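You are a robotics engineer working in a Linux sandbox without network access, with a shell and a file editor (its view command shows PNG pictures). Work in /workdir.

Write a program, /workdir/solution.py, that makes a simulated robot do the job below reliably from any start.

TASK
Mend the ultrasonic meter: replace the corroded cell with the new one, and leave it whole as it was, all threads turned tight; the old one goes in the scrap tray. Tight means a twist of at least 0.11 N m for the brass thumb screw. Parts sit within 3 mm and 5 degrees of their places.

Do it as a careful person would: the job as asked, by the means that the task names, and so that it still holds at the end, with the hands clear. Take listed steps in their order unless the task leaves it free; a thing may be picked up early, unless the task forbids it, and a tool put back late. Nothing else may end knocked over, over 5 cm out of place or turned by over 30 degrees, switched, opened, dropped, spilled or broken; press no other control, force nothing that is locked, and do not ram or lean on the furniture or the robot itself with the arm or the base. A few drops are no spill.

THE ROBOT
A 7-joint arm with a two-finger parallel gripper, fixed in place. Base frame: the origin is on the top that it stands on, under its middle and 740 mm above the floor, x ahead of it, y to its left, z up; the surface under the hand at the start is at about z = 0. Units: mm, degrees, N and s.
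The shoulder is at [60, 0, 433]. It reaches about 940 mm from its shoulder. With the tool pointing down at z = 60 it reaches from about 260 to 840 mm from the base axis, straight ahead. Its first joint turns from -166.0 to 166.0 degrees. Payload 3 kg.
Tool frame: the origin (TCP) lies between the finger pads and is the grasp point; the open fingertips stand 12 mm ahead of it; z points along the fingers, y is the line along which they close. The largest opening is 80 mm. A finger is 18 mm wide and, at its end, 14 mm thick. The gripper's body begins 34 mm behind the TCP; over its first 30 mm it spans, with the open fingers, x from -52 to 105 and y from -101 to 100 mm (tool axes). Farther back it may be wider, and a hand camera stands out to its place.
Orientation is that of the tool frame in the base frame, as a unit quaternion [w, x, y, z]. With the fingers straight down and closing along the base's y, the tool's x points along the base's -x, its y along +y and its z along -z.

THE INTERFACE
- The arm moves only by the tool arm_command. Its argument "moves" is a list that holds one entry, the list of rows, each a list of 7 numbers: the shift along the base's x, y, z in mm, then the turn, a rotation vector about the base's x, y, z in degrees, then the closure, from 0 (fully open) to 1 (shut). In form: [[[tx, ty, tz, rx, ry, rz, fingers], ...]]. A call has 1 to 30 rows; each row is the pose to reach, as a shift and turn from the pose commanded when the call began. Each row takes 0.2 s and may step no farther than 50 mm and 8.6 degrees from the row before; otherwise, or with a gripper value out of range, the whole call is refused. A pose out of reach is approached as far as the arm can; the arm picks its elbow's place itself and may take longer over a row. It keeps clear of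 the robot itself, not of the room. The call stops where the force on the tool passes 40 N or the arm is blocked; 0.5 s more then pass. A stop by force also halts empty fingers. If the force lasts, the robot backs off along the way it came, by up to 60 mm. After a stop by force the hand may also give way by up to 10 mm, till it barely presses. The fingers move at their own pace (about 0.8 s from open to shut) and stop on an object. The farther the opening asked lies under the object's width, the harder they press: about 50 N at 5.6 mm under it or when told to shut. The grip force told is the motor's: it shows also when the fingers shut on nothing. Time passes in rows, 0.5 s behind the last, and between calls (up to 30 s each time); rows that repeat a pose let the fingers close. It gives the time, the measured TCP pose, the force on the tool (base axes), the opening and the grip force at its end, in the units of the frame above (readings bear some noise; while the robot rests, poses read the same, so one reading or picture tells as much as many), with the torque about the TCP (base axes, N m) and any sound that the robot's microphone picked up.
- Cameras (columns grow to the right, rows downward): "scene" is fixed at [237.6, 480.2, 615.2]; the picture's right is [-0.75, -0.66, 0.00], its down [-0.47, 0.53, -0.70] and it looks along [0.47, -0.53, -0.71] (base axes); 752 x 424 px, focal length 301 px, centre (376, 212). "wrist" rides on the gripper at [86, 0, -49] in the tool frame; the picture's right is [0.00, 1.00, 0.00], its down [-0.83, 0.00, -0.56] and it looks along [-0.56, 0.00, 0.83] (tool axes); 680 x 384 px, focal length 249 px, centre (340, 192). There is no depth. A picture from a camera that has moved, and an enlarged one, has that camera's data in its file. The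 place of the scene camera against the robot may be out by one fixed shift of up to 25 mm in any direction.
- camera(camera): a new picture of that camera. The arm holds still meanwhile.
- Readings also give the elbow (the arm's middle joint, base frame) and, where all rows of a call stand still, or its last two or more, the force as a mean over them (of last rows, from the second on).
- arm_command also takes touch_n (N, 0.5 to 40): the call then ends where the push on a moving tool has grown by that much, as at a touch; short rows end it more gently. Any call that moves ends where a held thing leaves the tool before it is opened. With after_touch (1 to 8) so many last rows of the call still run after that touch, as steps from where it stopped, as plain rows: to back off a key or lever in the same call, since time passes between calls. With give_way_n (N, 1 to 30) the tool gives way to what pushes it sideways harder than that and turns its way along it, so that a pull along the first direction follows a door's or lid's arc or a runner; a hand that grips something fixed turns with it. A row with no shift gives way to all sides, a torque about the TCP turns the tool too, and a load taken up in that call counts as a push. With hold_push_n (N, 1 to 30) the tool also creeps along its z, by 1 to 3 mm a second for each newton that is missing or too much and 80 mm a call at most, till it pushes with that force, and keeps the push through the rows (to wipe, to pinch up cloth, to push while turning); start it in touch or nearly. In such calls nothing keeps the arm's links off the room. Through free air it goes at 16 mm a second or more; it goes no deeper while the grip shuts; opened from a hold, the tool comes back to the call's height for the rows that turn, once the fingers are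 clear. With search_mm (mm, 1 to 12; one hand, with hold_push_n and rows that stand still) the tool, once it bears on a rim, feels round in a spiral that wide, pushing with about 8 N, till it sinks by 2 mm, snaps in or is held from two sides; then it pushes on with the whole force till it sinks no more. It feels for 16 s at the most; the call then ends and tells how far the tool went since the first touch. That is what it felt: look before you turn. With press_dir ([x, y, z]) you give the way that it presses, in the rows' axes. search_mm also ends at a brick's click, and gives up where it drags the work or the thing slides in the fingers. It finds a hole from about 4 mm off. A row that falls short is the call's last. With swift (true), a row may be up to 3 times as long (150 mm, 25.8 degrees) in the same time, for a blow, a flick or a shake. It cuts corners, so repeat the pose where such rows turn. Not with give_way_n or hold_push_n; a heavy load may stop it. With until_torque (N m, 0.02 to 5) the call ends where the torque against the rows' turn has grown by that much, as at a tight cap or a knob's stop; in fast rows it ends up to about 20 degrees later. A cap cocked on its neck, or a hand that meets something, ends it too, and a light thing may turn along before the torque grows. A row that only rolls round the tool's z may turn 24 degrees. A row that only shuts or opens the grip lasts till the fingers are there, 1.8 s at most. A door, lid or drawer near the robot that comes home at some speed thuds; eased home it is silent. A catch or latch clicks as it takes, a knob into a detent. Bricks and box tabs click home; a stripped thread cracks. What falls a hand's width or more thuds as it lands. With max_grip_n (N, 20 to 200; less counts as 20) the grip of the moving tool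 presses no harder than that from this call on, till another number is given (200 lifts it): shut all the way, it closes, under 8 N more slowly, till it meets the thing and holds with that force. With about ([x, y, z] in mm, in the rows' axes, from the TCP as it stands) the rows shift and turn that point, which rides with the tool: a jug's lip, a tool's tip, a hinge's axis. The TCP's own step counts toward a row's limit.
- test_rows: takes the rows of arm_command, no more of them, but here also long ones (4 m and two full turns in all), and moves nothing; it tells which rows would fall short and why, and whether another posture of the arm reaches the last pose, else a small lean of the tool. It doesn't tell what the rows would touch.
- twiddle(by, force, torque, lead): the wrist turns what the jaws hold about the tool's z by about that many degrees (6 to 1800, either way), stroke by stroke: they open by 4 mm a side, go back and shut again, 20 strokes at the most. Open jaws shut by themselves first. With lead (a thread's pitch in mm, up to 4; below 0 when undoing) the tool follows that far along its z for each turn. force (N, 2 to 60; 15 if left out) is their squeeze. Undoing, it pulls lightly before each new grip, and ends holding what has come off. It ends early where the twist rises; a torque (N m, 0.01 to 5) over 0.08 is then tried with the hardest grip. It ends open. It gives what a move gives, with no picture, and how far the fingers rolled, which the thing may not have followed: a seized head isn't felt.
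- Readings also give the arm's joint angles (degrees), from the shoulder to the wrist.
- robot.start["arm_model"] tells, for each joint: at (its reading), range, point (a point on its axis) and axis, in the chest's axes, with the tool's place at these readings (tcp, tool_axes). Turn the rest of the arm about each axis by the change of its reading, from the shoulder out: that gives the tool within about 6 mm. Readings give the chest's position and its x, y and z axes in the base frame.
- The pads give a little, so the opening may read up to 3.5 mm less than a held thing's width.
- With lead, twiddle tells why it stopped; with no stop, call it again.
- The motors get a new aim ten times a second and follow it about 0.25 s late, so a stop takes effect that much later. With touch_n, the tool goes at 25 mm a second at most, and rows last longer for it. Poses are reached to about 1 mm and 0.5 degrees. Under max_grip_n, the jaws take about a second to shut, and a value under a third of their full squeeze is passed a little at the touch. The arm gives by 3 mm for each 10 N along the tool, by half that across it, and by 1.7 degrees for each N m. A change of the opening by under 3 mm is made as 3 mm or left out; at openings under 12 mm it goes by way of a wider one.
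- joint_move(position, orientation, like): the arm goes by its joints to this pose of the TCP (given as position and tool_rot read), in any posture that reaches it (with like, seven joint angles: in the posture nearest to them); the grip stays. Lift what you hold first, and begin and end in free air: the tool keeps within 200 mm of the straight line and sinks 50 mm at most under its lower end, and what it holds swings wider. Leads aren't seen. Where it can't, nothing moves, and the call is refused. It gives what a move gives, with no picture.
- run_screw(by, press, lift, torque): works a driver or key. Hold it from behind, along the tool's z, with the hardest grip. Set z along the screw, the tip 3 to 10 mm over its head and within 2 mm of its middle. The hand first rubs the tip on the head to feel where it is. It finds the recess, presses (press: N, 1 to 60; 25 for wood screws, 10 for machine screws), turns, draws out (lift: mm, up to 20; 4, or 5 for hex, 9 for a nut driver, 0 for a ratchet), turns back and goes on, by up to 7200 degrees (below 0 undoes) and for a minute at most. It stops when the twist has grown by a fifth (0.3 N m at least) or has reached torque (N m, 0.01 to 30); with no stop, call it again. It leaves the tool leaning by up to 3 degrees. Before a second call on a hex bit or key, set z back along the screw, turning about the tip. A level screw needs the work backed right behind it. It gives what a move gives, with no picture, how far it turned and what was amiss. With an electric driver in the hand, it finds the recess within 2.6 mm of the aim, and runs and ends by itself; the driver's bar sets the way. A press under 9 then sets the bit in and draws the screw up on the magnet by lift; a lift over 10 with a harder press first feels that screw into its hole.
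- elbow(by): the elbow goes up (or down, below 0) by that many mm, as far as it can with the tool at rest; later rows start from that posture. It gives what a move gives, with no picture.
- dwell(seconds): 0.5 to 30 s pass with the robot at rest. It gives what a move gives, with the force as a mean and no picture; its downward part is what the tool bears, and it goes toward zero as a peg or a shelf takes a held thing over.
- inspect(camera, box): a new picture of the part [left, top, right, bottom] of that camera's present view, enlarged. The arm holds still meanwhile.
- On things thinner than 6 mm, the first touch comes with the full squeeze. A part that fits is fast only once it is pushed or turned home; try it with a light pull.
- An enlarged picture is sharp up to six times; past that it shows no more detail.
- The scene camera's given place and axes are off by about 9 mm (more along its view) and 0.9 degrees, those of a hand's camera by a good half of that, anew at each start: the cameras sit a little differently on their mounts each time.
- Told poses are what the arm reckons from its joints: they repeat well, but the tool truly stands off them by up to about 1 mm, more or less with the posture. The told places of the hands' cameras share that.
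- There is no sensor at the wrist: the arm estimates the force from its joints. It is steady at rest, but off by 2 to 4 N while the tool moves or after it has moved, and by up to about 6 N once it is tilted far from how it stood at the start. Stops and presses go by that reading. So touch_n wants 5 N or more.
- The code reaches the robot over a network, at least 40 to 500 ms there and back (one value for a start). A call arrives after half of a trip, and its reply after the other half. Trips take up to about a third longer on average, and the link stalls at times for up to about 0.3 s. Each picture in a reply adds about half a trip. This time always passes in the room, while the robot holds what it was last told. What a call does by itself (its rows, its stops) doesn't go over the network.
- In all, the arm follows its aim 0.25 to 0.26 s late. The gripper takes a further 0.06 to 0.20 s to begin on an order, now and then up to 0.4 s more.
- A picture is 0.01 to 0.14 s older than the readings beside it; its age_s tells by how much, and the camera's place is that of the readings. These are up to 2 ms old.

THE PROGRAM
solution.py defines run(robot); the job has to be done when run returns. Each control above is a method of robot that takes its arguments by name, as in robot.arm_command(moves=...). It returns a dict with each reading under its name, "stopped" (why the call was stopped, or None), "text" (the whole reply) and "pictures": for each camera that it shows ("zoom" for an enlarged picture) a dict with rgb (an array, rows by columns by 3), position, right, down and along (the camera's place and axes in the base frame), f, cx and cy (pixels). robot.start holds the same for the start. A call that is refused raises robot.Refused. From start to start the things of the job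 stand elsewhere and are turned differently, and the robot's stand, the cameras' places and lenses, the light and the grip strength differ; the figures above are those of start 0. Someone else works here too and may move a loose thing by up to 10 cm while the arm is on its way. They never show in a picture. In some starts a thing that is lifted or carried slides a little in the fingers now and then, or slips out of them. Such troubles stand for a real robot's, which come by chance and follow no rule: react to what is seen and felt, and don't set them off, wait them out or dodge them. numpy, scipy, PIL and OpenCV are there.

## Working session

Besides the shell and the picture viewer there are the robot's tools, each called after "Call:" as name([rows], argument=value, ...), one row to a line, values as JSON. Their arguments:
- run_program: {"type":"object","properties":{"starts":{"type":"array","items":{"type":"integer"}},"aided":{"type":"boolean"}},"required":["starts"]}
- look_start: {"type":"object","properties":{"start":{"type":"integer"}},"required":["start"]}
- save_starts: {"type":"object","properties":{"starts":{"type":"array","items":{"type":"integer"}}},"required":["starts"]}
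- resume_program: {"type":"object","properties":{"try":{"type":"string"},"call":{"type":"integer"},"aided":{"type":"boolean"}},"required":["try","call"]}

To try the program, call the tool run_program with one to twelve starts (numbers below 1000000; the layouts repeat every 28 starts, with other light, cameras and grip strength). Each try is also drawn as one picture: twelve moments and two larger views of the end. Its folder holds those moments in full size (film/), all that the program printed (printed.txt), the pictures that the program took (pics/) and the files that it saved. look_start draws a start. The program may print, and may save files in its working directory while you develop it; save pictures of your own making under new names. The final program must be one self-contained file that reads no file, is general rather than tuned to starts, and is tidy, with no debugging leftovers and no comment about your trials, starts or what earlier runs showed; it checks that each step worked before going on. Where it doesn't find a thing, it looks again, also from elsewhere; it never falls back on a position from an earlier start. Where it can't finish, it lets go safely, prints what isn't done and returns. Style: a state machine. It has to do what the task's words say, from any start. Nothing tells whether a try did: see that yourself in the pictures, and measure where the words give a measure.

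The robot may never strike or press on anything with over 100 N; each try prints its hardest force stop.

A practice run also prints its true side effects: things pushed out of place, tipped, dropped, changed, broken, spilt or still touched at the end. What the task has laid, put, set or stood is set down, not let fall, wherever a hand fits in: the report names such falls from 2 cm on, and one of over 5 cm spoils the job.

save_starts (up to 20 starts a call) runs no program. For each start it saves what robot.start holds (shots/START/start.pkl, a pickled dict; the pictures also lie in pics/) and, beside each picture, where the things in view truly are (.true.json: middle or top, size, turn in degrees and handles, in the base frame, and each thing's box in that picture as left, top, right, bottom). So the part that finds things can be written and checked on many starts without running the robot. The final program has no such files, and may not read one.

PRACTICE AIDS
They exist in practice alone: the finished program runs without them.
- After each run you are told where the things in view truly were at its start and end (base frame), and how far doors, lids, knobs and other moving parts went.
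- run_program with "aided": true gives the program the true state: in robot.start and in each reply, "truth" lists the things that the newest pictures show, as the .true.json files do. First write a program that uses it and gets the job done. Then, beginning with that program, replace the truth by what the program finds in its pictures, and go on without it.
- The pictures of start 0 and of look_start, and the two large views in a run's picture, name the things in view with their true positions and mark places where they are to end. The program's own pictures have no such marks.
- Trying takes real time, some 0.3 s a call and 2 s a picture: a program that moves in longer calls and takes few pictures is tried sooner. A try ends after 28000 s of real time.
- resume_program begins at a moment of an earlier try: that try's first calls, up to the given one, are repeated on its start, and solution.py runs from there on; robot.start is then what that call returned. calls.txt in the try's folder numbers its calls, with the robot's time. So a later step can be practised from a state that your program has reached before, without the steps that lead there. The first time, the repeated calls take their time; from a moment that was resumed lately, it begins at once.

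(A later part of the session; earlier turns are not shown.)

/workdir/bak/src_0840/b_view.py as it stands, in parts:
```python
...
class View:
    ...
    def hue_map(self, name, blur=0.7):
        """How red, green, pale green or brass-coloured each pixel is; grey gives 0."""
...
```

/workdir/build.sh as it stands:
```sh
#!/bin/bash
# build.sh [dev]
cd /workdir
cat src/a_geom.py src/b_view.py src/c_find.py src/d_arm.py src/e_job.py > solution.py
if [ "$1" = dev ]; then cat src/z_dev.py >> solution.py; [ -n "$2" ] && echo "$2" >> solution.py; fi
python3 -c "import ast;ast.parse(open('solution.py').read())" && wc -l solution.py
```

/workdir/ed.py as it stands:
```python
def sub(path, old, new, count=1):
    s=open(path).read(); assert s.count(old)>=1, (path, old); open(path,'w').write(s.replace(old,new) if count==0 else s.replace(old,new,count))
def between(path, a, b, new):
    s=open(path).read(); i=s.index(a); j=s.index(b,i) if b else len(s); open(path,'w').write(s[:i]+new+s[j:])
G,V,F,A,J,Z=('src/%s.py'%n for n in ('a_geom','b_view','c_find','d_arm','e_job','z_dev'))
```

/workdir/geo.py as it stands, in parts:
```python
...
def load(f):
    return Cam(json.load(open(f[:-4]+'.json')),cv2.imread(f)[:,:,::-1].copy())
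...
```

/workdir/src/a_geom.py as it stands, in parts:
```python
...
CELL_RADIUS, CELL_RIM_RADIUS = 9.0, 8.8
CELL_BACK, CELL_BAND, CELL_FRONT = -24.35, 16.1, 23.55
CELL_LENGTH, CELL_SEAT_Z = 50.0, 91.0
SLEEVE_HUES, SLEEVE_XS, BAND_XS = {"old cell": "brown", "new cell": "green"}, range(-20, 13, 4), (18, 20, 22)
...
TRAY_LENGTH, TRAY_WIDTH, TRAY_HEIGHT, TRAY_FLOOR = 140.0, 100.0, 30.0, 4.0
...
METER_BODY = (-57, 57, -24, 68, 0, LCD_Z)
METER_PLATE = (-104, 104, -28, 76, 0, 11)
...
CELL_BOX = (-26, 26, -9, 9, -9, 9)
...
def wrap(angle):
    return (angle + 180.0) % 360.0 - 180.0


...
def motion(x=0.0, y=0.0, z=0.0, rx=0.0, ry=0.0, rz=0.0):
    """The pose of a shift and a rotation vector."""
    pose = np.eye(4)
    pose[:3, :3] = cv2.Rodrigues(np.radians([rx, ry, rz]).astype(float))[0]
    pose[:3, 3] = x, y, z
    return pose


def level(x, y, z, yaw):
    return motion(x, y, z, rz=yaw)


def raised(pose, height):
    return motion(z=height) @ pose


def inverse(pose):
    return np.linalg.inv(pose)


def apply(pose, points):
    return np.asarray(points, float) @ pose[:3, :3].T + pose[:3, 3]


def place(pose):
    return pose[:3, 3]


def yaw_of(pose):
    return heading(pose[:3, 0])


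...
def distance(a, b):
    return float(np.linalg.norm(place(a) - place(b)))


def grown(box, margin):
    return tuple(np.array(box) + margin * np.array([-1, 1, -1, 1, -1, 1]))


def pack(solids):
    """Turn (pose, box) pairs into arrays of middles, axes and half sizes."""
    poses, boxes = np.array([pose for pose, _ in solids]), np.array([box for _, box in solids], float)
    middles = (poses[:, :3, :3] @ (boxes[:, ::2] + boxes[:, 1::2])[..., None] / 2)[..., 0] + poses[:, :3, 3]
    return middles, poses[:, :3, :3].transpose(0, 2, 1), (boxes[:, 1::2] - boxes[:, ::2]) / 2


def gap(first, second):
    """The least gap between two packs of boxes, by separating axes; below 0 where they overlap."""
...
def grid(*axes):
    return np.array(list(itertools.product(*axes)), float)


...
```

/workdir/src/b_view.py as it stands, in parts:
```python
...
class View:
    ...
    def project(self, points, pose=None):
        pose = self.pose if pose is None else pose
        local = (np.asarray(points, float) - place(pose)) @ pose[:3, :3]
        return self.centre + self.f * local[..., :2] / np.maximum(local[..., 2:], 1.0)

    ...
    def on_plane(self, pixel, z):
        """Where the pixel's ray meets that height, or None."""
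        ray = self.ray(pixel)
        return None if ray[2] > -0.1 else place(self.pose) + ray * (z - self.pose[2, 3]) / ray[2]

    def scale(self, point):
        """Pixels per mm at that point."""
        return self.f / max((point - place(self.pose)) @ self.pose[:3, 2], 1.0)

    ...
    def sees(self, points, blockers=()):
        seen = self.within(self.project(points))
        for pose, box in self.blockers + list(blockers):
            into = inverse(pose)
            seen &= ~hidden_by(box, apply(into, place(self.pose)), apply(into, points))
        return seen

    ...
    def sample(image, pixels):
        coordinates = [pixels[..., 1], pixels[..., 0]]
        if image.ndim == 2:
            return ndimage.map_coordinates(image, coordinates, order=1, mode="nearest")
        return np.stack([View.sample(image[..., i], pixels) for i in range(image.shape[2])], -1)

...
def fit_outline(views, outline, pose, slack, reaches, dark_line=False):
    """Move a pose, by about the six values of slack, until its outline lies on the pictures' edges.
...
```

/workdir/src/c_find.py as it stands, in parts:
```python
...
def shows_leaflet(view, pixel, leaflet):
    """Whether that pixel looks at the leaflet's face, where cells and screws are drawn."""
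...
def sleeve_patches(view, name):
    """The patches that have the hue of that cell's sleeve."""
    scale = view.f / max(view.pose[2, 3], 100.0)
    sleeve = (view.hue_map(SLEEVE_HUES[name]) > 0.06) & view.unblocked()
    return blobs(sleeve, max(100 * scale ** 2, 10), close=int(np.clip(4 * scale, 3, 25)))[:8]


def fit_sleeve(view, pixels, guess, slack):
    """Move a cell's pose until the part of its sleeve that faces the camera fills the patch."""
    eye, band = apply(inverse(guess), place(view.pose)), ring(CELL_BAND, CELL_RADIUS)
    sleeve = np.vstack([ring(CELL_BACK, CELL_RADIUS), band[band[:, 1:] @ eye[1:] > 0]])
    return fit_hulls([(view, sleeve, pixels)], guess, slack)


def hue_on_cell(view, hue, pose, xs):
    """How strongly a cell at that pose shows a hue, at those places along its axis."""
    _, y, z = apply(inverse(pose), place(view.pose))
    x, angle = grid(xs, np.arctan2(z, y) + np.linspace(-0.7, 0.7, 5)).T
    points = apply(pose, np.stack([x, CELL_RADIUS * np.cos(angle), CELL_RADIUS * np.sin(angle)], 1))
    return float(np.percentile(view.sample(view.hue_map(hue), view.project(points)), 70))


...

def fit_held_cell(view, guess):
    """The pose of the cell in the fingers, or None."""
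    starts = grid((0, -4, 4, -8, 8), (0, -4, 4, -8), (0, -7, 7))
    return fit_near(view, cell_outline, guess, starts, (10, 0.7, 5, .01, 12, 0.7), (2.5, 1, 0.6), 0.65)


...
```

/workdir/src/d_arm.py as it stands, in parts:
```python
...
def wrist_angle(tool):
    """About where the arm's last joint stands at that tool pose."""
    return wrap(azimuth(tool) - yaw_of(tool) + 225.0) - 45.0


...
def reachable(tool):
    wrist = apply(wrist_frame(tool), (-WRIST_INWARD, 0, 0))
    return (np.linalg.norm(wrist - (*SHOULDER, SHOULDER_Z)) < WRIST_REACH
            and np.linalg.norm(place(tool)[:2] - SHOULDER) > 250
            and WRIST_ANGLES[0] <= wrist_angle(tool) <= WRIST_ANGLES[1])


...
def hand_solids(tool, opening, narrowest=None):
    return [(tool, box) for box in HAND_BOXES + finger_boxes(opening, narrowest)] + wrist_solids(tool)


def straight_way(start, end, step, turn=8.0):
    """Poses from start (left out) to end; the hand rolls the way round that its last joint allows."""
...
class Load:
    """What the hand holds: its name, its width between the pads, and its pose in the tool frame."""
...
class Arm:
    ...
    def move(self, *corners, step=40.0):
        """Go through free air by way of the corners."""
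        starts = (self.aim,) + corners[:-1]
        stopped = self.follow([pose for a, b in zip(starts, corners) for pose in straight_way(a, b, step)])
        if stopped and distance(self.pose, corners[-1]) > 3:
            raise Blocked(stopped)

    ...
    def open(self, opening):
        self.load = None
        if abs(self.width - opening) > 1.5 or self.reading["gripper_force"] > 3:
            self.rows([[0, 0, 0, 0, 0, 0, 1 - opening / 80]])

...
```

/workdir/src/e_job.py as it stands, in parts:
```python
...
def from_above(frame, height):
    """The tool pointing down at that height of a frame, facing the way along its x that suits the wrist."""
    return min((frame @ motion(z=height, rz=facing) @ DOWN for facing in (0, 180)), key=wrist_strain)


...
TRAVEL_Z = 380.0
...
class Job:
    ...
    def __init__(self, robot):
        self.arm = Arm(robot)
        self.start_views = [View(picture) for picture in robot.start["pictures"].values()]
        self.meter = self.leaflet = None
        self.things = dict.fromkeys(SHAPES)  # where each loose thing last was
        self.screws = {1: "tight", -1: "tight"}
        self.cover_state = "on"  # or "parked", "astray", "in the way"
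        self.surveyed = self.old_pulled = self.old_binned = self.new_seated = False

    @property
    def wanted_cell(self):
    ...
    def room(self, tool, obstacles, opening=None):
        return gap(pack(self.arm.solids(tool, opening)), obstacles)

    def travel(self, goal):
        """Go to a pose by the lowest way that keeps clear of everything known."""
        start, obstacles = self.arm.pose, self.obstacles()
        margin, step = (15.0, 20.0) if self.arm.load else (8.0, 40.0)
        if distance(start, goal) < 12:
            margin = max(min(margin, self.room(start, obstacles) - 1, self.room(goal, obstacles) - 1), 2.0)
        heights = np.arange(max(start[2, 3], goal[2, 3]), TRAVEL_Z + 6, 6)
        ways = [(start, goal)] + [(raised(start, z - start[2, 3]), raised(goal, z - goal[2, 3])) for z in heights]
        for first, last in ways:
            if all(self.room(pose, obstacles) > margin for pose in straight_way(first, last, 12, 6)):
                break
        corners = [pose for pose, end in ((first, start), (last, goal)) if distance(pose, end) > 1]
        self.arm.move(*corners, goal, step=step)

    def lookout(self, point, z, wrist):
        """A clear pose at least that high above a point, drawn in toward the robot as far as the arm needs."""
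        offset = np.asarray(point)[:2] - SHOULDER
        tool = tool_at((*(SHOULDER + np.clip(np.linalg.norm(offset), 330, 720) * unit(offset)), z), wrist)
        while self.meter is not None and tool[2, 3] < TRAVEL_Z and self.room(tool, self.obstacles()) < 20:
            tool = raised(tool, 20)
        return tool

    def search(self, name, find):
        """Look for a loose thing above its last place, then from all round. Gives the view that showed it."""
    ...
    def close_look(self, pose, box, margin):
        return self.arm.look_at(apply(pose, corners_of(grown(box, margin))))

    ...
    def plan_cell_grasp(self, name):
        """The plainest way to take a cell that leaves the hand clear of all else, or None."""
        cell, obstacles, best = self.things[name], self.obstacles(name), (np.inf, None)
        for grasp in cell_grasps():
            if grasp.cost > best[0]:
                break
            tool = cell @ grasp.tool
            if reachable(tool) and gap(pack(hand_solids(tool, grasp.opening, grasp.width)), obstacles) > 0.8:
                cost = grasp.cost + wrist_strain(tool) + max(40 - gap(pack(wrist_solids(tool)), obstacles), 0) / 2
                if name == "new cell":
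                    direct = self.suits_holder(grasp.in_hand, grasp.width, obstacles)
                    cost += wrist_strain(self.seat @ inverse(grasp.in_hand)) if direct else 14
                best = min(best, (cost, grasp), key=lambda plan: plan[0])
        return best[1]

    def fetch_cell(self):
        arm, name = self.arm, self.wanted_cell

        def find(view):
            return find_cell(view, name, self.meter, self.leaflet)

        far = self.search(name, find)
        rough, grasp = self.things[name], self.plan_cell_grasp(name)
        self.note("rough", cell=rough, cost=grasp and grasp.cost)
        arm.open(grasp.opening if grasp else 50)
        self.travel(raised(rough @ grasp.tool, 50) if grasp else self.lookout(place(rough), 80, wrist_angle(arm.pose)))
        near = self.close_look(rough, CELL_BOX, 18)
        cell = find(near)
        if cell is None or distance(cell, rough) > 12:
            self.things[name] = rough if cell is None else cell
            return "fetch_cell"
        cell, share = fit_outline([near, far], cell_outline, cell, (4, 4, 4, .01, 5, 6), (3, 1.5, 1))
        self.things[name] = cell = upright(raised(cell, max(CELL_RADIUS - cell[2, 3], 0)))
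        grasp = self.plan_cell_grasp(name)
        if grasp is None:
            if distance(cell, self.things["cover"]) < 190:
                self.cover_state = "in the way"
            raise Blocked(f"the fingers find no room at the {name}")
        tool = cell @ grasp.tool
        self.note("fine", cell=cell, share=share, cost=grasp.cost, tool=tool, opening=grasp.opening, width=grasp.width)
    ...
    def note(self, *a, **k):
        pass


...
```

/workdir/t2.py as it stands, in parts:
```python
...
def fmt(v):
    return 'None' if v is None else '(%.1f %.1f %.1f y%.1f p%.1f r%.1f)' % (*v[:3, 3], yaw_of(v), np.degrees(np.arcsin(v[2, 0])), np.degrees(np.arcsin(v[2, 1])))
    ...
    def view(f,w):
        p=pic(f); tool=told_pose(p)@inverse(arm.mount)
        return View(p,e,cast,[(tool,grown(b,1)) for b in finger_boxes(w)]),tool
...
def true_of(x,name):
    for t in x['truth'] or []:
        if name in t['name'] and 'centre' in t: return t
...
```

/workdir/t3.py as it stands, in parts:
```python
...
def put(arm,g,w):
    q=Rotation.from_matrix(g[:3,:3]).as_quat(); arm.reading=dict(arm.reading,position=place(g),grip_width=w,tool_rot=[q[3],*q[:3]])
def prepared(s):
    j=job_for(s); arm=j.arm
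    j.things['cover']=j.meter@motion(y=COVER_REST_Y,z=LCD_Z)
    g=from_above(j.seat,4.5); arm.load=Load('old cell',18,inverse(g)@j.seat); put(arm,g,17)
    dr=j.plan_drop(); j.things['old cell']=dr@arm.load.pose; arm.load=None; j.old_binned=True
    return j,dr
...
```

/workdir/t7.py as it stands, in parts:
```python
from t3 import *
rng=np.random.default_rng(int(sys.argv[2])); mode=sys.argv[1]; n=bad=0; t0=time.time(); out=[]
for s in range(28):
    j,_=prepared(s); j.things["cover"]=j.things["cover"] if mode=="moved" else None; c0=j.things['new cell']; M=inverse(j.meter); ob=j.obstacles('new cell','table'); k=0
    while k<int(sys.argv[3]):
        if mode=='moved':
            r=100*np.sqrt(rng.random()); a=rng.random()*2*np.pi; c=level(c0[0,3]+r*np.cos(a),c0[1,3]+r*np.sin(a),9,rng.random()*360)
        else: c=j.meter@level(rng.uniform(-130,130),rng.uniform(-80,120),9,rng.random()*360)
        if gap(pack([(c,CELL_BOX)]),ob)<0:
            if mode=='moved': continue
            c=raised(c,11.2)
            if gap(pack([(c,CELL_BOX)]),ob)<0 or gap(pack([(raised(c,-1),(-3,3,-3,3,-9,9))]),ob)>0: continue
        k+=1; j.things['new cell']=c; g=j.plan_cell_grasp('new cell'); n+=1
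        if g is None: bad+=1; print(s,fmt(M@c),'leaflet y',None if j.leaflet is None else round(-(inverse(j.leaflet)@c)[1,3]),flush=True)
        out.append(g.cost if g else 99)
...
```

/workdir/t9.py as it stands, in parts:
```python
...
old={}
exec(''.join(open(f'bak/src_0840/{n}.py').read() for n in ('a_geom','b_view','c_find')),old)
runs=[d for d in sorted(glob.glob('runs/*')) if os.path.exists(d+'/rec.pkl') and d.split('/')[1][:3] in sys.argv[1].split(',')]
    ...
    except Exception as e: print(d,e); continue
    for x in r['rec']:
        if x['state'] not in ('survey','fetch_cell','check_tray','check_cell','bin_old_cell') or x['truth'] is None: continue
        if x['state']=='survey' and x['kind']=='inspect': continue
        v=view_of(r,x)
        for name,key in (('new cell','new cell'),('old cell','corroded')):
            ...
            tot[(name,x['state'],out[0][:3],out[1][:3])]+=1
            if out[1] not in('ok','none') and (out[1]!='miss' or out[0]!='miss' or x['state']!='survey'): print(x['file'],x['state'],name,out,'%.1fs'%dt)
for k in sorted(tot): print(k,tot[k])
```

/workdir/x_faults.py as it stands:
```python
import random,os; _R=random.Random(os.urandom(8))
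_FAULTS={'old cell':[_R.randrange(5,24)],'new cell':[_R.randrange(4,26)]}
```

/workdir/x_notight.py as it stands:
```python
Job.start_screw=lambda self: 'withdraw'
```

```bash
cd /workdir && cat > /tmp/e.py <<'EOF'
import sys; sys.path.insert(0,'/workdir')
from ed import *
between(F,'def hue_on_cell','def fit_held_cell','''def pixels_on_cell(view, pose, xs):
    """Pixels on the side of a cell that faces the camera, at those places along its axis."""
    _, y, z = apply(inverse(pose), place(view.pose))
    x, angle = grid(xs, np.arctan2(z, y) + np.linspace(-0.7, 0.7, 9)).T
    return view.project(apply(pose, np.stack([x, CELL_RADIUS * np.cos(angle), CELL_RADIUS * np.sin(angle)], 1)))


def cell_likeness(view, name, pose):
    """How red the band is if that cell's colours show at a pose, else 0. The empty holder has them too, but darker."""
    band, sleeve = pixels_on_cell(view, pose, BAND_XS), pixels_on_cell(view, pose, SLEEVE_XS)
    red = np.percentile(view.sample(view.hue_map("red"), band), 70)
    tint = np.percentile(view.sample(view.hue_map(SLEEVE_HUES[name]), sleeve), 70)
    band_light, sleeve_light = (view.sample(view.colour, pixels).max(1) for pixels in (band, sleeve))
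    return red if red > 0.1 and tint > 0.05 and np.percentile(sleeve_light, 20) > 0.47 * np.median(band_light) else 0


def resting_places(view, pixel, meter):
    """Where a cell seen at that pixel may lie: on the meter's top, and on its plate or else the table."""
    def above(box, z):
        point = view.on_plane(pixel, z)
        x, y, _ = apply(inverse(meter), point)
        return [point] if box[0] < x < box[1] and box[2] < y < box[3] else []

    on_table = view.on_plane(pixel, CELL_RADIUS + 2)
    if on_table is None:
        return []
    low = above(METER_PLATE, METER_PLATE[5] + CELL_RADIUS) or [on_table]
    return above(grown(METER_BODY, 12), CELL_SEAT_Z) + low * bool(view.sees(low[0], [(meter, METER_BODY)]))


def cell_guesses(view, name, meter, leaflet):
    """Rough poses for that cell: in or on the holder, and wherever a patch has the hue and shape of its sleeve."""
    guesses = [meter @ motion(z=z, rz=turn) for z, turn in grid((CELL_SEAT_Z, CELL_ON_CLIPS_Z), (0, 180))]
    for pixels in sleeve_patches(view, name):
        middle = (pixels.min(0) + pixels.max(0)) / 2
        for point in [] if shows_leaflet(view, middle, leaflet) else resting_places(view, middle, meter):
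            if np.linalg.norm(point - place(meter)) < 520 and 120 < len(pixels) / view.scale(point) ** 2 < 1500:
                fits = [fit_sleeve(view, pixels, level(*point, yaw) @ motion(x=4), (20, 20, 0.3, .01, 0.3, 40))
                        for yaw in range(0, 360, 60)]
                guesses += [pose for pose, miss in sorted(fits, key=lambda fit: fit[1])[:4] if miss < 4]
    return guesses


def find_cell(view, name, meter, leaflet, hints=()):
    """The pose of a lying cell, with x toward its red end, or None. The hints are further poses to try."""
    fits = []
    for guess in [*cell_guesses(view, name, meter, leaflet), *hints]:
        if view.sees(place(guess)):
            pose, share = fit_outline([view], cell_outline, guess, (4, 4, 1, .01, 2, 8), (3, 1.5, 1))
            likeness = cell_likeness(view, name, pose)
            if share > 0.55 and likeness:
                fits.append((share + likeness, pose))
    return max(fits, key=lambda fit: fit[0], default=(0, None))[1]


''')
sub(G,'CELL_LENGTH, CELL_SEAT_Z = 50.0, 91.0','CELL_LENGTH, CELL_SEAT_Z, CELL_ON_CLIPS_Z = 50.0, 91.0, 97.5')
between(J,'    def fetch_cell','        cell, share = fit_outline([near','''    def in_tray(self, pose):
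        tray = self.things["scrap tray"]
        return tray is not None and np.all(np.abs(place(inverse(tray) @ pose)) < (62, 42, TRAY_HEIGHT))

    def fetch_cell(self):
        arm, name = self.arm, self.wanted_cell
        far = self.search(name, lambda view: find_cell(view, name, self.meter, self.leaflet))
        rough, grasp = self.things[name], self.plan_cell_grasp(name)
        self.note("rough", cell=rough, cost=grasp and grasp.cost)
        if name == "old cell" and self.in_tray(rough):
            return "check_tray"
        arm.open(grasp.opening if grasp else 50)
        over = raised(rough @ grasp.tool, 50) if grasp else self.lookout(place(rough), 80, wrist_angle(arm.pose))
        self.travel(raised(over, 20 * (self.misses % 3)))
        near = self.close_look(rough, CELL_BOX, 18)
        cell = find_cell(near, name, self.meter, self.leaflet, [rough])
        if cell is None or distance(cell, rough) > 12:
            self.things[name] = rough if cell is None else cell
            self.misses += cell is None
            return "fetch_cell"
''')
sub(J,'''self.old_binned = self.new_seated = False
''','''self.old_binned = self.new_seated = False
        self.misses = 0  # close looks that showed no cell
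''')
sub(J,'gap(pack(hand_solids(tool, grasp.opening, grasp.width)), obstacles) > 0.8','gap(pack(hand_solids(tool, grasp.opening, 0)), obstacles) > 0.8')
between(J,'    def travel','    def lookout','''    def ways(self, start, goal):
        """Corners by which to get to a goal, the lowest first. A load may also go round an end of the meter."""
        yield [start, goal]
        for z in np.arange(max(start[2, 3], goal[2, 3]), TRAVEL_Z + 6, 6):
            first, last = raised(start, z - start[2, 3]), raised(goal, z - goal[2, 3])
            yield [first, last]
            for x in (-125, 125) if self.arm.load and z < 200 else ():
                corner = motion(*apply(self.meter, (x, -10, z)) - place(first)) @ first
                if reachable(corner) and distance(first, corner) + distance(corner, last) < distance(first, last) + 90:
                    yield [first, corner, last]

    def travel(self, goal):
        """Go to a pose by the lowest way that keeps clear of everything known."""
        start, obstacles = self.arm.pose, self.obstacles()
        margin, step = (15.0, 20.0) if self.arm.load else (8.0, 40.0)
        if distance(start, goal) < 12:
            margin = max(min(margin, self.room(start, obstacles) - 1, self.room(goal, obstacles) - 1), 2.0)
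        for way in self.ways(start, goal):
            poses = (pose for a, b in zip(way, way[1:]) for pose in straight_way(a, b, 12, 6))
            if all(self.room(pose, obstacles) > margin for pose in poses):
                break
        self.arm.move(*[pose for pose in way if min(distance(pose, start), distance(pose, goal)) > 1], goal, step=step)

''')
EOF
python3 /tmp/e.py && ./build.sh && sed -i "s#bak/src_0840#bak/src_1020#; s#if out\[1\] not in('ok','none') and (out\[1\]!='miss' or out\[0\]!='miss' or x\['state'\]!='survey'): print#if out[1][:3]!=out[0][:3] and out[1] not in ('ok','none'): print#" t9.py && sed -i "s#        v=view_of(r,x)#        k_+=1\n        if k_>20: break\n        v=view_of(r,x)#; s#    for x in r\['rec'\]:#    k_=0\n    for x in r['rec']:#" t9.py && (timeout 560 python3 t9.py 037,038 | tail -70 | cut -c1-170) ; cat t3.py
```

```text
1677 solution.py
runs/037_start24/pics/131_wrist.png bin_old_cell new cell ['ok', 'miss'] 0.1s
runs/038_start33/pics/149_wrist.png bin_old_cell new cell ['off[188. -26.  81.] -63', 'miss'] 0.6s
runs/038_start33/pics/162_wrist.png bin_old_cell new cell ['off[190. -11.  80.] -61', 'miss'] 0.5s
runs/038_start55/pics/139_zoom.png fetch_cell new cell ['off[151.  24.  80.] 82', 'miss'] 0.8s
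runs/038_start55/pics/162_zoom.png fetch_cell new cell ['off[151.  25.  78.] 84', 'miss'] 0.5s
('new cell', 'bin_old_cell', 'mis', 'mis') 19
('new cell', 'bin_old_cell', 'off', 'mis') 2
('new cell', 'bin_old_cell', 'off', 'ok') 2
('new cell', 'bin_old_cell', 'ok', 'mis') 1
('new cell', 'bin_old_cell', 'ok', 'ok') 4
('new cell', 'check_cell', 'ok', 'ok') 15
('new cell', 'check_tray', 'mis', 'mis') 16
('new cell', 'fetch_cell', 'mis', 'mis') 76
('new cell', 'fetch_cell', 'mis', 'ok') 5
('new cell', 'fetch_cell', 'off', 'mis') 2
('new cell', 'fetch_cell', 'off', 'off') 4
('new cell', 'fetch_cell', 'off', 'ok') 6
('new cell', 'fetch_cell', 'ok', 'ok') 61
('new cell', 'survey', 'mis', 'mis') 19
('new cell', 'survey', 'off', 'off') 1
('new cell', 'survey', 'ok', 'ok') 49
('old cell', 'check_cell', 'mis', 'mis') 6
('old cell', 'check_cell', 'non', 'non') 9
('old cell', 'check_tray', 'ok', 'ok') 16
('old cell', 'fetch_cell', 'mis', 'mis') 56
('old cell', 'fetch_cell', 'non', 'non') 27
('old cell', 'fetch_cell', 'off', 'off') 18
('old cell', 'fetch_cell', 'off', 'ok') 5
('old cell', 'fetch_cell', 'ok', 'ok') 48
('old cell', 'survey', 'non', 'non') 69
from t2 import *
exec(open('src/e_job.py').read())
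from geo import start
import os
LEAF={2:(508,-28,-172),3:(439,-116,-175),5:(507,-43,-177),9:(448,-46,-177)}
def job_for(s):
    d,t=start(s)
    class R: start=d
    j=Job(R); cv=t['white battery cover']; j.set_meter(level(*cv['centre'][:2],0,cv['yaw']))
    tr=t['scrap tray']; j.things['scrap tray']=level(*tr.get('centre',tr.get('top'))[:2],0,tr['yaw'])
    if 'leaflet' in t: j.leaflet=level(*t['leaflet']['centre'][:2],0,t['leaflet']['yaw'])@motion(y=-96.5)
    elif s in LEAF: j.leaflet=level(*LEAF[s][:2],0,LEAF[s][2])@motion(y=-96.5)
    c=t['new cell']; j.things['new cell']=level(*c['centre'],c['yaw']); return j
def put(arm,g,w):
    q=Rotation.from_matrix(g[:3,:3]).as_quat(); arm.reading=dict(arm.reading,position=place(g),grip_width=w,tool_rot=[q[3],*q[:3]])
def prepared(s):
    j=job_for(s); arm=j.arm
    j.things['cover']=j.meter@motion(y=COVER_REST_Y,z=LCD_Z)
    g=from_above(j.seat,4.5); arm.load=Load('old cell',18,inverse(g)@j.seat); put(arm,g,17)
    dr=j.plan_drop(); j.things['old cell']=dr@arm.load.pose; arm.load=None; j.old_binned=True
    return j,dr
if __name__=='__main__':
  for s in range(28):
    t0=time.time(); j,dr=prepared(s); T=j.things
    cg,_=j.plan_cover_grasp()
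    o=f'{s:2d} cover room {j.room(cg,j.obstacles("cover"),58):.1f} seat {gap(pack(hand_solids(from_above(j.seat,4.5),25,18)),j.obstacles()):.1f} cell {np.round(place(inverse(j.meter)@T["new cell"])[:2])}'
    g=j.plan_cell_grasp('new cell')
    if g: o+=f' cost {g.cost} op {g.opening} w{g.width} {j.suits_holder(g.in_hand,g.width,j.obstacles("new cell"))} {fmt(g.tool@DOWN)} wrist {wrist_angle(T["new cell"]@g.tool):.0f}/{wrist_angle(j.seat@inverse(g.in_hand)):.0f}'
    print(o,'%.1fs'%(time.time()-t0))
```

```bash
cd /workdir; (timeout 280 python3 t7.py moved 1 8 | tail -8) & (timeout 280 python3 t7.py drop 1 6 | tail -12); wait; cat > t16.py <<'EOF'
from t3 import *
for s in range(28):
    j,dr=prepared(s); arm=j.arm; j.things['old cell']=j.seat
    g=from_above(j.seat,4.5); arm.load=Load('old cell',18,inverse(g)@j.seat); put(arm,raised(g,25),17)
    got=[]; arm.move=lambda *c,step: got.extend(c)
    t0=time.time(); j.travel(j.lookout(place(dr) - 55 * dr[:3, 0], 120, wrist_angle(dr)))
    print(s,[np.round(place(inverse(j.meter)@c)).astype(int).tolist() for c in got],'%.1fs'%(time.time()-t0))
EOF
python3 t16.py
```

```text
7 (35.5 106.0 9.0 y41.7 p0.0 r0.0) leaflet y 34
7 (65.5 108.2 9.0 y-148.9 p0.0 r0.0) leaflet y 34
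7 (33.1 121.4 9.0 y5.4 p0.0 r0.0) leaflet y 18
7 (68.2 104.4 9.0 y163.8 p0.0 r0.0) leaflet y 38
17 (83.6 127.7 9.0 y-25.8 p0.0 r0.0) leaflet y 66
18 (31.7 151.5 9.0 y-55.7 p0.0 r0.0) leaflet y 39
moved 224 6 [ 4.5  9.5 16.5] 85.09715056419373
drop 168 0 [17.5 26.  33.3] 207.32042527198792
0 [[0, -1, 138], [-125, -10, 138], [-237, 126, 138], [-237, 126, 120]] 0.0s
1 [[0, -1, 138], [-125, -10, 138], [-223, 136, 138], [-223, 136, 120]] 0.0s
2 [[0, -1, 138], [-125, -10, 138], [-223, 136, 138], [-223, 136, 120]] 0.0s
3 [[0, -1, 138], [-125, -10, 138], [-285, 122, 138], [-285, 122, 120]] 0.0s
4 [[0, -1, 138], [-125, -10, 138], [-237, 107, 138], [-237, 107, 120]] 0.0s
5 [[0, -1, 138], [-125, -10, 138], [-285, 122, 138], [-285, 122, 120]] 0.0s
6 [[0, -1, 138], [-125, -10, 138], [-175, 122, 138], [-175, 122, 120]] 0.0s
7 [[0, -1, 138], [-125, -10, 138], [-205, 79, 138], [-205, 79, 120]] 0.0s
8 [[0, -1, 132], [-125, -10, 132], [-285, 122, 132], [-285, 122, 120]] 0.0s
9 [[0, -1, 138], [-125, -10, 138], [-270, 125, 138], [-270, 125, 120]] 0.0s
10 [[0, -1, 138], [-125, -10, 138], [-258, 130, 138], [-258, 130, 120]] 0.0s
11 [[0, -1, 138], [-125, -10, 138], [-201, 104, 138], [-201, 104, 120]] 0.0s
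12 [[0, -1, 132], [-125, -10, 132], [-253, 130, 132], [-253, 130, 120]] 0.0s
13 [[0, -1, 138], [-125, -10, 138], [-203, 102, 138], [-203, 102, 120]] 0.0s
14 [[0, -1, 138], [-125, -10, 138], [-201, 104, 138], [-201, 104, 120]] 0.0s
15 [[0, -1, 138], [-125, -10, 138], [-264, 125, 138], [-264, 125, 120]] 0.0s
16 [[0, -1, 138], [-125, -10, 138], [-258, 130, 138], [-258, 130, 120]] 0.0s
17 [[0, -1, 140], [8, -52, 140]] 0.0s
18 [[0, -1, 138], [-125, -10, 138], [-215, 150, 138], [-215, 150, 120]] 0.0s
19 [[0, -1, 138], [-125, -10, 138], [-212, 143, 138], [-212, 143, 120]] 0.0s
20 [[0, -1, 138], [-125, -10, 138], [-231, 130, 138], [-231, 130, 120]] 0.0s
21 [[0, -1, 138], [-125, -10, 138], [-236, 164, 138], [-236, 164, 120]] 0.0s
22 [[0, -1, 138], [-125, -10, 138], [-166, 141, 138], [-166, 141, 120]] 0.0s
23 [[0, -1, 132], [-47, -149, 132], [-47, -149, 120]] 0.0s
24 [[0, -1, 138], [-125, -10, 138], [-215, 132, 138], [-215, 132, 120]] 0.0s
25 [[0, -1, 138], [-125, -10, 138], [-231, 130, 138], [-231, 130, 120]] 0.0s
26 [[0, -1, 132], [-125, -10, 132], [-213, 133, 132], [-213, 133, 120]] 0.0s
27 [[0, -1, 138], [-125, -10, 138], [-235, 155, 138], [-235, 155, 120]] 0.0s
```

```bash
cd /workdir && cat > t17.py <<'EOF'
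from t3 import *
rng=np.random.default_rng(int(sys.argv[1])); n=bad=bad2=0
for s in map(int,sys.argv[3:]):
    j,_=prepared(s); c0=j.things['new cell']; M=inverse(j.meter); ob=j.obstacles('new cell','table'); k=0; cov=j.things['cover']
    while k<int(sys.argv[2]):
        r=100*np.sqrt(rng.random()); a=rng.random()*2*np.pi; c=level(c0[0,3]+r*np.cos(a),c0[1,3]+r*np.sin(a),9,rng.random()*360)
        if gap(pack([(c,CELL_BOX)]),ob)<0: continue
        k+=1; j.things['new cell']=c; j.things['cover']=cov; g=j.plan_cell_grasp('new cell'); n+=1
        if g is None:
            bad+=1; j.things['cover']=None; g=j.plan_cell_grasp('new cell'); bad2+=g is None
            print(s,fmt(M@c),'leaflet y',round(-(inverse(j.leaflet)@c)[1,3]),'without cover',g and g.cost,flush=True)
    print(s,'start',fmt(M@c0))
print(n,bad,bad2)
EOF
(timeout 500 python3 t17.py 1 14 7 17 | tail -20) & (timeout 500 python3 t17.py 1 14 18 20 8 25| tail -20); wait; grep -h "rough cell" runs/02[1-3]*/log.txt runs/03[57]*/log.txt 2>/dev/null | wc -l
```

```text
18 (35.2 127.1 9.0 y32.4 p0.0 r0.0) leaflet y 63 without cover 40.0
18 (29.2 163.8 9.0 y18.9 p0.0 r0.0) leaflet y 27 without cover None
18 start (112.0 132.0 9.0 y-75.0 p0.0 r0.0)
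20 start (132.0 201.0 9.0 y176.0 p0.0 r0.0)
8 start (146.4 64.3 9.0 y52.0 p0.0 r0.0)
25 start (140.0 65.0 9.0 y-135.0 p0.0 r0.0)
56 2 1
7 (99.9 108.9 9.0 y-31.3 p0.0 r0.0) leaflet y 35 without cover None
7 (16.7 101.0 9.0 y-0.5 p0.0 r0.0) leaflet y 38 without cover None
7 (46.3 108.7 9.0 y82.9 p0.0 r0.0) leaflet y 32 without cover None
7 (82.4 187.6 9.0 y12.7 p0.0 r0.0) leaflet y -44 without cover None
7 (35.5 106.0 9.0 y41.7 p0.0 r0.0) leaflet y 34 without cover None
7 start (88.4 96.9 9.0 y-11.0 p0.0 r0.0)
17 start (146.4 53.0 9.0 y59.0 p0.0 r0.0)
28 5 5
44
```

```bash
cd /workdir && cat > t18.py <<'EOF'
from t2 import *
import os
for d in sorted(glob.glob('runs/*')):
    if not os.path.exists(d+'/rec.pkl'): continue
    r=pickle.load(open(d+'/rec.pkl','rb'))
    if r.get('meter') is None: continue
    M=inverse(r['meter'])
    for key in ('new cell','tray'):
        last=None
        for x in r['rec']:
            if x['state'] in('insert_cell','lay_cell_down'): break
            t=true_of(x,key)
            if t is None: continue
            p=np.array(t['centre'])
            if last is not None and np.linalg.norm(p-last[0])>8:
                print(d[5:],key,x['state'],np.round(apply(M,last[0])),round(wrap(last[1]-yaw_of(r['meter']))),'->',np.round(apply(M,p)),round(wrap(t['yaw']-yaw_of(r['meter']))),'d %.0f'%np.linalg.norm(p-last[0]),'last seen in',last[2])
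            last=(p,t['yaw'],x['state'])
EOF
python3 t18.py
```

```text
019_start0 new cell fetch_cell [ 162. -128.    9.] 131 -> [ 197. -212.    9.] 129 d 91 last seen in fetch_cell
021_start11 new cell fetch_cell [157.  26.  12.] 63 -> [161.  57.   9.] -1 d 31 last seen in fetch_cell
021_start4 new cell fetch_cell [ 117. -177.    9.] -111 -> [ 120. -162.    9.] 0 d 15 last seen in fetch_cell
023_start18 new cell fetch_cell [111. 131.   9.] -75 -> [ 43. 133.   9.] -166 d 69 last seen in fetch_cell
023_start18 new cell fetch_cell [ 43. 133.   9.] -166 -> [ 19. 133.   9.] -166 d 24 last seen in fetch_cell
023_start18 new cell fetch_cell [ 19. 133.   9.] -166 -> [200.  60.   9.] 1 d 196 last seen in fetch_cell
023_start20 new cell fetch_cell [132. 201.   9.] 176 -> [180. -41.   9.] -1 d 247 last seen in fetch_cell
023_start7 new cell fetch_cell [88. 96.  9.] -11 -> [193.  38.   9.] -3 d 121 last seen in fetch_cell
037_start20 new cell fetch_cell [132. 201.   9.] 176 -> [180. -41.   9.] 0 d 247 last seen in fetch_cell
037_start24 new cell fetch_cell [-157.  -58.    9.] -179 -> [-186.   -3.    9.] -70 d 62 last seen in fetch_cell
037_start7 new cell fetch_cell [88. 96.  9.] -11 -> [180. -61.   9.] -30 d 182 last seen in fetch_cell
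038_start29 new cell fetch_cell [ 182. -160.    9.] -31 -> [ 112. -115.    9.] -19 d 83 last seen in fetch_cell
038_start31 new cell fetch_cell [164. -65.   9.] -166 -> [ 82. -54.   9.] 102 d 83 last seen in fetch_cell
038_start32 new cell fetch_cell [ 116. -178.    9.] -111 -> [  86. -146.    9.] -84 d 44 last seen in fetch_cell
038_start33 tray bin_old_cell [-231.  121.   15.] 0 -> [-287.  162.  116.] -4 d 123 last seen in fetch_cell
038_start33 tray bin_old_cell [-287.  162.  116.] -4 -> [ 26. -31. 317.] -153 d 419 last seen in bin_old_cell
038_start33 tray bin_old_cell [ 26. -31. 317.] -153 -> [-40.  -9. 317.] 88 d 70 last seen in bin_old_cell
038_start33 tray bin_old_cell [-40.  -9. 317.] 88 -> [ 13.  38. 317.] -32 d 71 last seen in bin_old_cell
038_start33 tray bin_old_cell [ 13.  38. 317.] -32 -> [257. -18. 277.] -129 d 254 last seen in bin_old_cell
038_start33 tray bin_old_cell [257. -18. 277.] -129 -> [  85. -173.  276.] 110 d 232 last seen in bin_old_cell
038_start33 tray bin_old_cell [  85. -173.  276.] 110 -> [-137.  -81.  277.] -32 d 240 last seen in bin_old_cell
038_start33 tray bin_old_cell [-137.  -81.  277.] -32 -> [-221.   94.  277.] 70 d 194 last seen in bin_old_cell
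038_start33 tray bin_old_cell [-221.   94.  277.] 70 -> [113.  85. 276.] -159 d 334 last seen in bin_old_cell
038_start33 tray bin_old_cell [113.  85. 276.] -159 -> [182.  17. 277.] 52 d 97 last seen in bin_old_cell
038_start33 tray bin_old_cell [182.  17. 277.] 52 -> [ -2. -79. 277.] -13 d 208 last seen in bin_old_cell
038_start33 tray bin_old_cell [ -2. -79. 277.] -13 -> [-83. 137. 276.] -38 d 231 last seen in bin_old_cell
038_start40 new cell fetch_cell [147. -32.  11.] -129 -> [ 101. -115.    9.] -64 d 95 last seen in fetch_cell
```

```bash
cd /workdir && cat > t17.py <<'EOF'
from t3 import *
rng=np.random.default_rng(int(sys.argv[1])); n=bad=bad2=0
for s in map(int,sys.argv[3:]):
    j,_=prepared(s); c0=j.things['new cell']; M=inverse(j.meter); ob=j.obstacles('new cell','table'); k=0; j.things['cover']=None; L=j.leaflet
    while k<int(sys.argv[2]):
        r=rng.uniform(30,100); a=rng.random()*2*np.pi; c=level(c0[0,3]+r*np.cos(a),c0[1,3]+r*np.sin(a),9,rng.random()*360)
        if gap(pack([(c,CELL_BOX)]),ob)<3 or (inverse(L)@c)[1,3]>0: continue
        k+=1; j.things['new cell']=c; n+=1
        for sh in (0,5,10,16):
            j.leaflet=L@motion(y=sh); g=j.plan_cell_grasp('new cell')
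            if g: break
        if sh: print(s,fmt(M@c),'leaflet y',round(-(inverse(L)@c)[1,3]),'shift',sh,g and g.cost,flush=True)
print(n)
EOF
(timeout 550 python3 t17.py 2 30 7 | tail -20) & (timeout 550 python3 t17.py 2 25 18 20 17| tail -20); wait
```

```text
18 (16.0 135.2 9.0 y-39.3 p0.0 r0.0) leaflet y 55 shift 5 32.0
18 (38.3 146.6 9.0 y68.4 p0.0 r0.0) leaflet y 44 shift 5 37.0
75
7 (10.3 105.6 9.0 y172.6 p0.0 r0.0) leaflet y 32 shift 16 None
7 (0.8 104.9 9.0 y155.7 p0.0 r0.0) leaflet y 32 shift 16 None
7 (45.4 113.8 9.0 y-164.3 p0.0 r0.0) leaflet y 27 shift 16 None
7 (34.8 109.6 9.0 y-170.7 p0.0 r0.0) leaflet y 30 shift 16 None
7 (117.2 119.2 9.0 y173.8 p0.0 r0.0) leaflet y 26 shift 16 None
7 (10.8 107.2 9.0 y-31.8 p0.0 r0.0) leaflet y 31 shift 16 None
7 (19.6 118.9 9.0 y-169.3 p0.0 r0.0) leaflet y 20 shift 16 None
7 (122.0 114.1 9.0 y45.4 p0.0 r0.0) leaflet y 32 shift 5 35.0
7 (-3.6 105.6 9.0 y-12.8 p0.0 r0.0) leaflet y 32 shift 16 None
30
```

```bash
cd /workdir; ./build.sh dev "$(cat x_notight.py x_faults.py)"
```

```text
1770 solution.py
```

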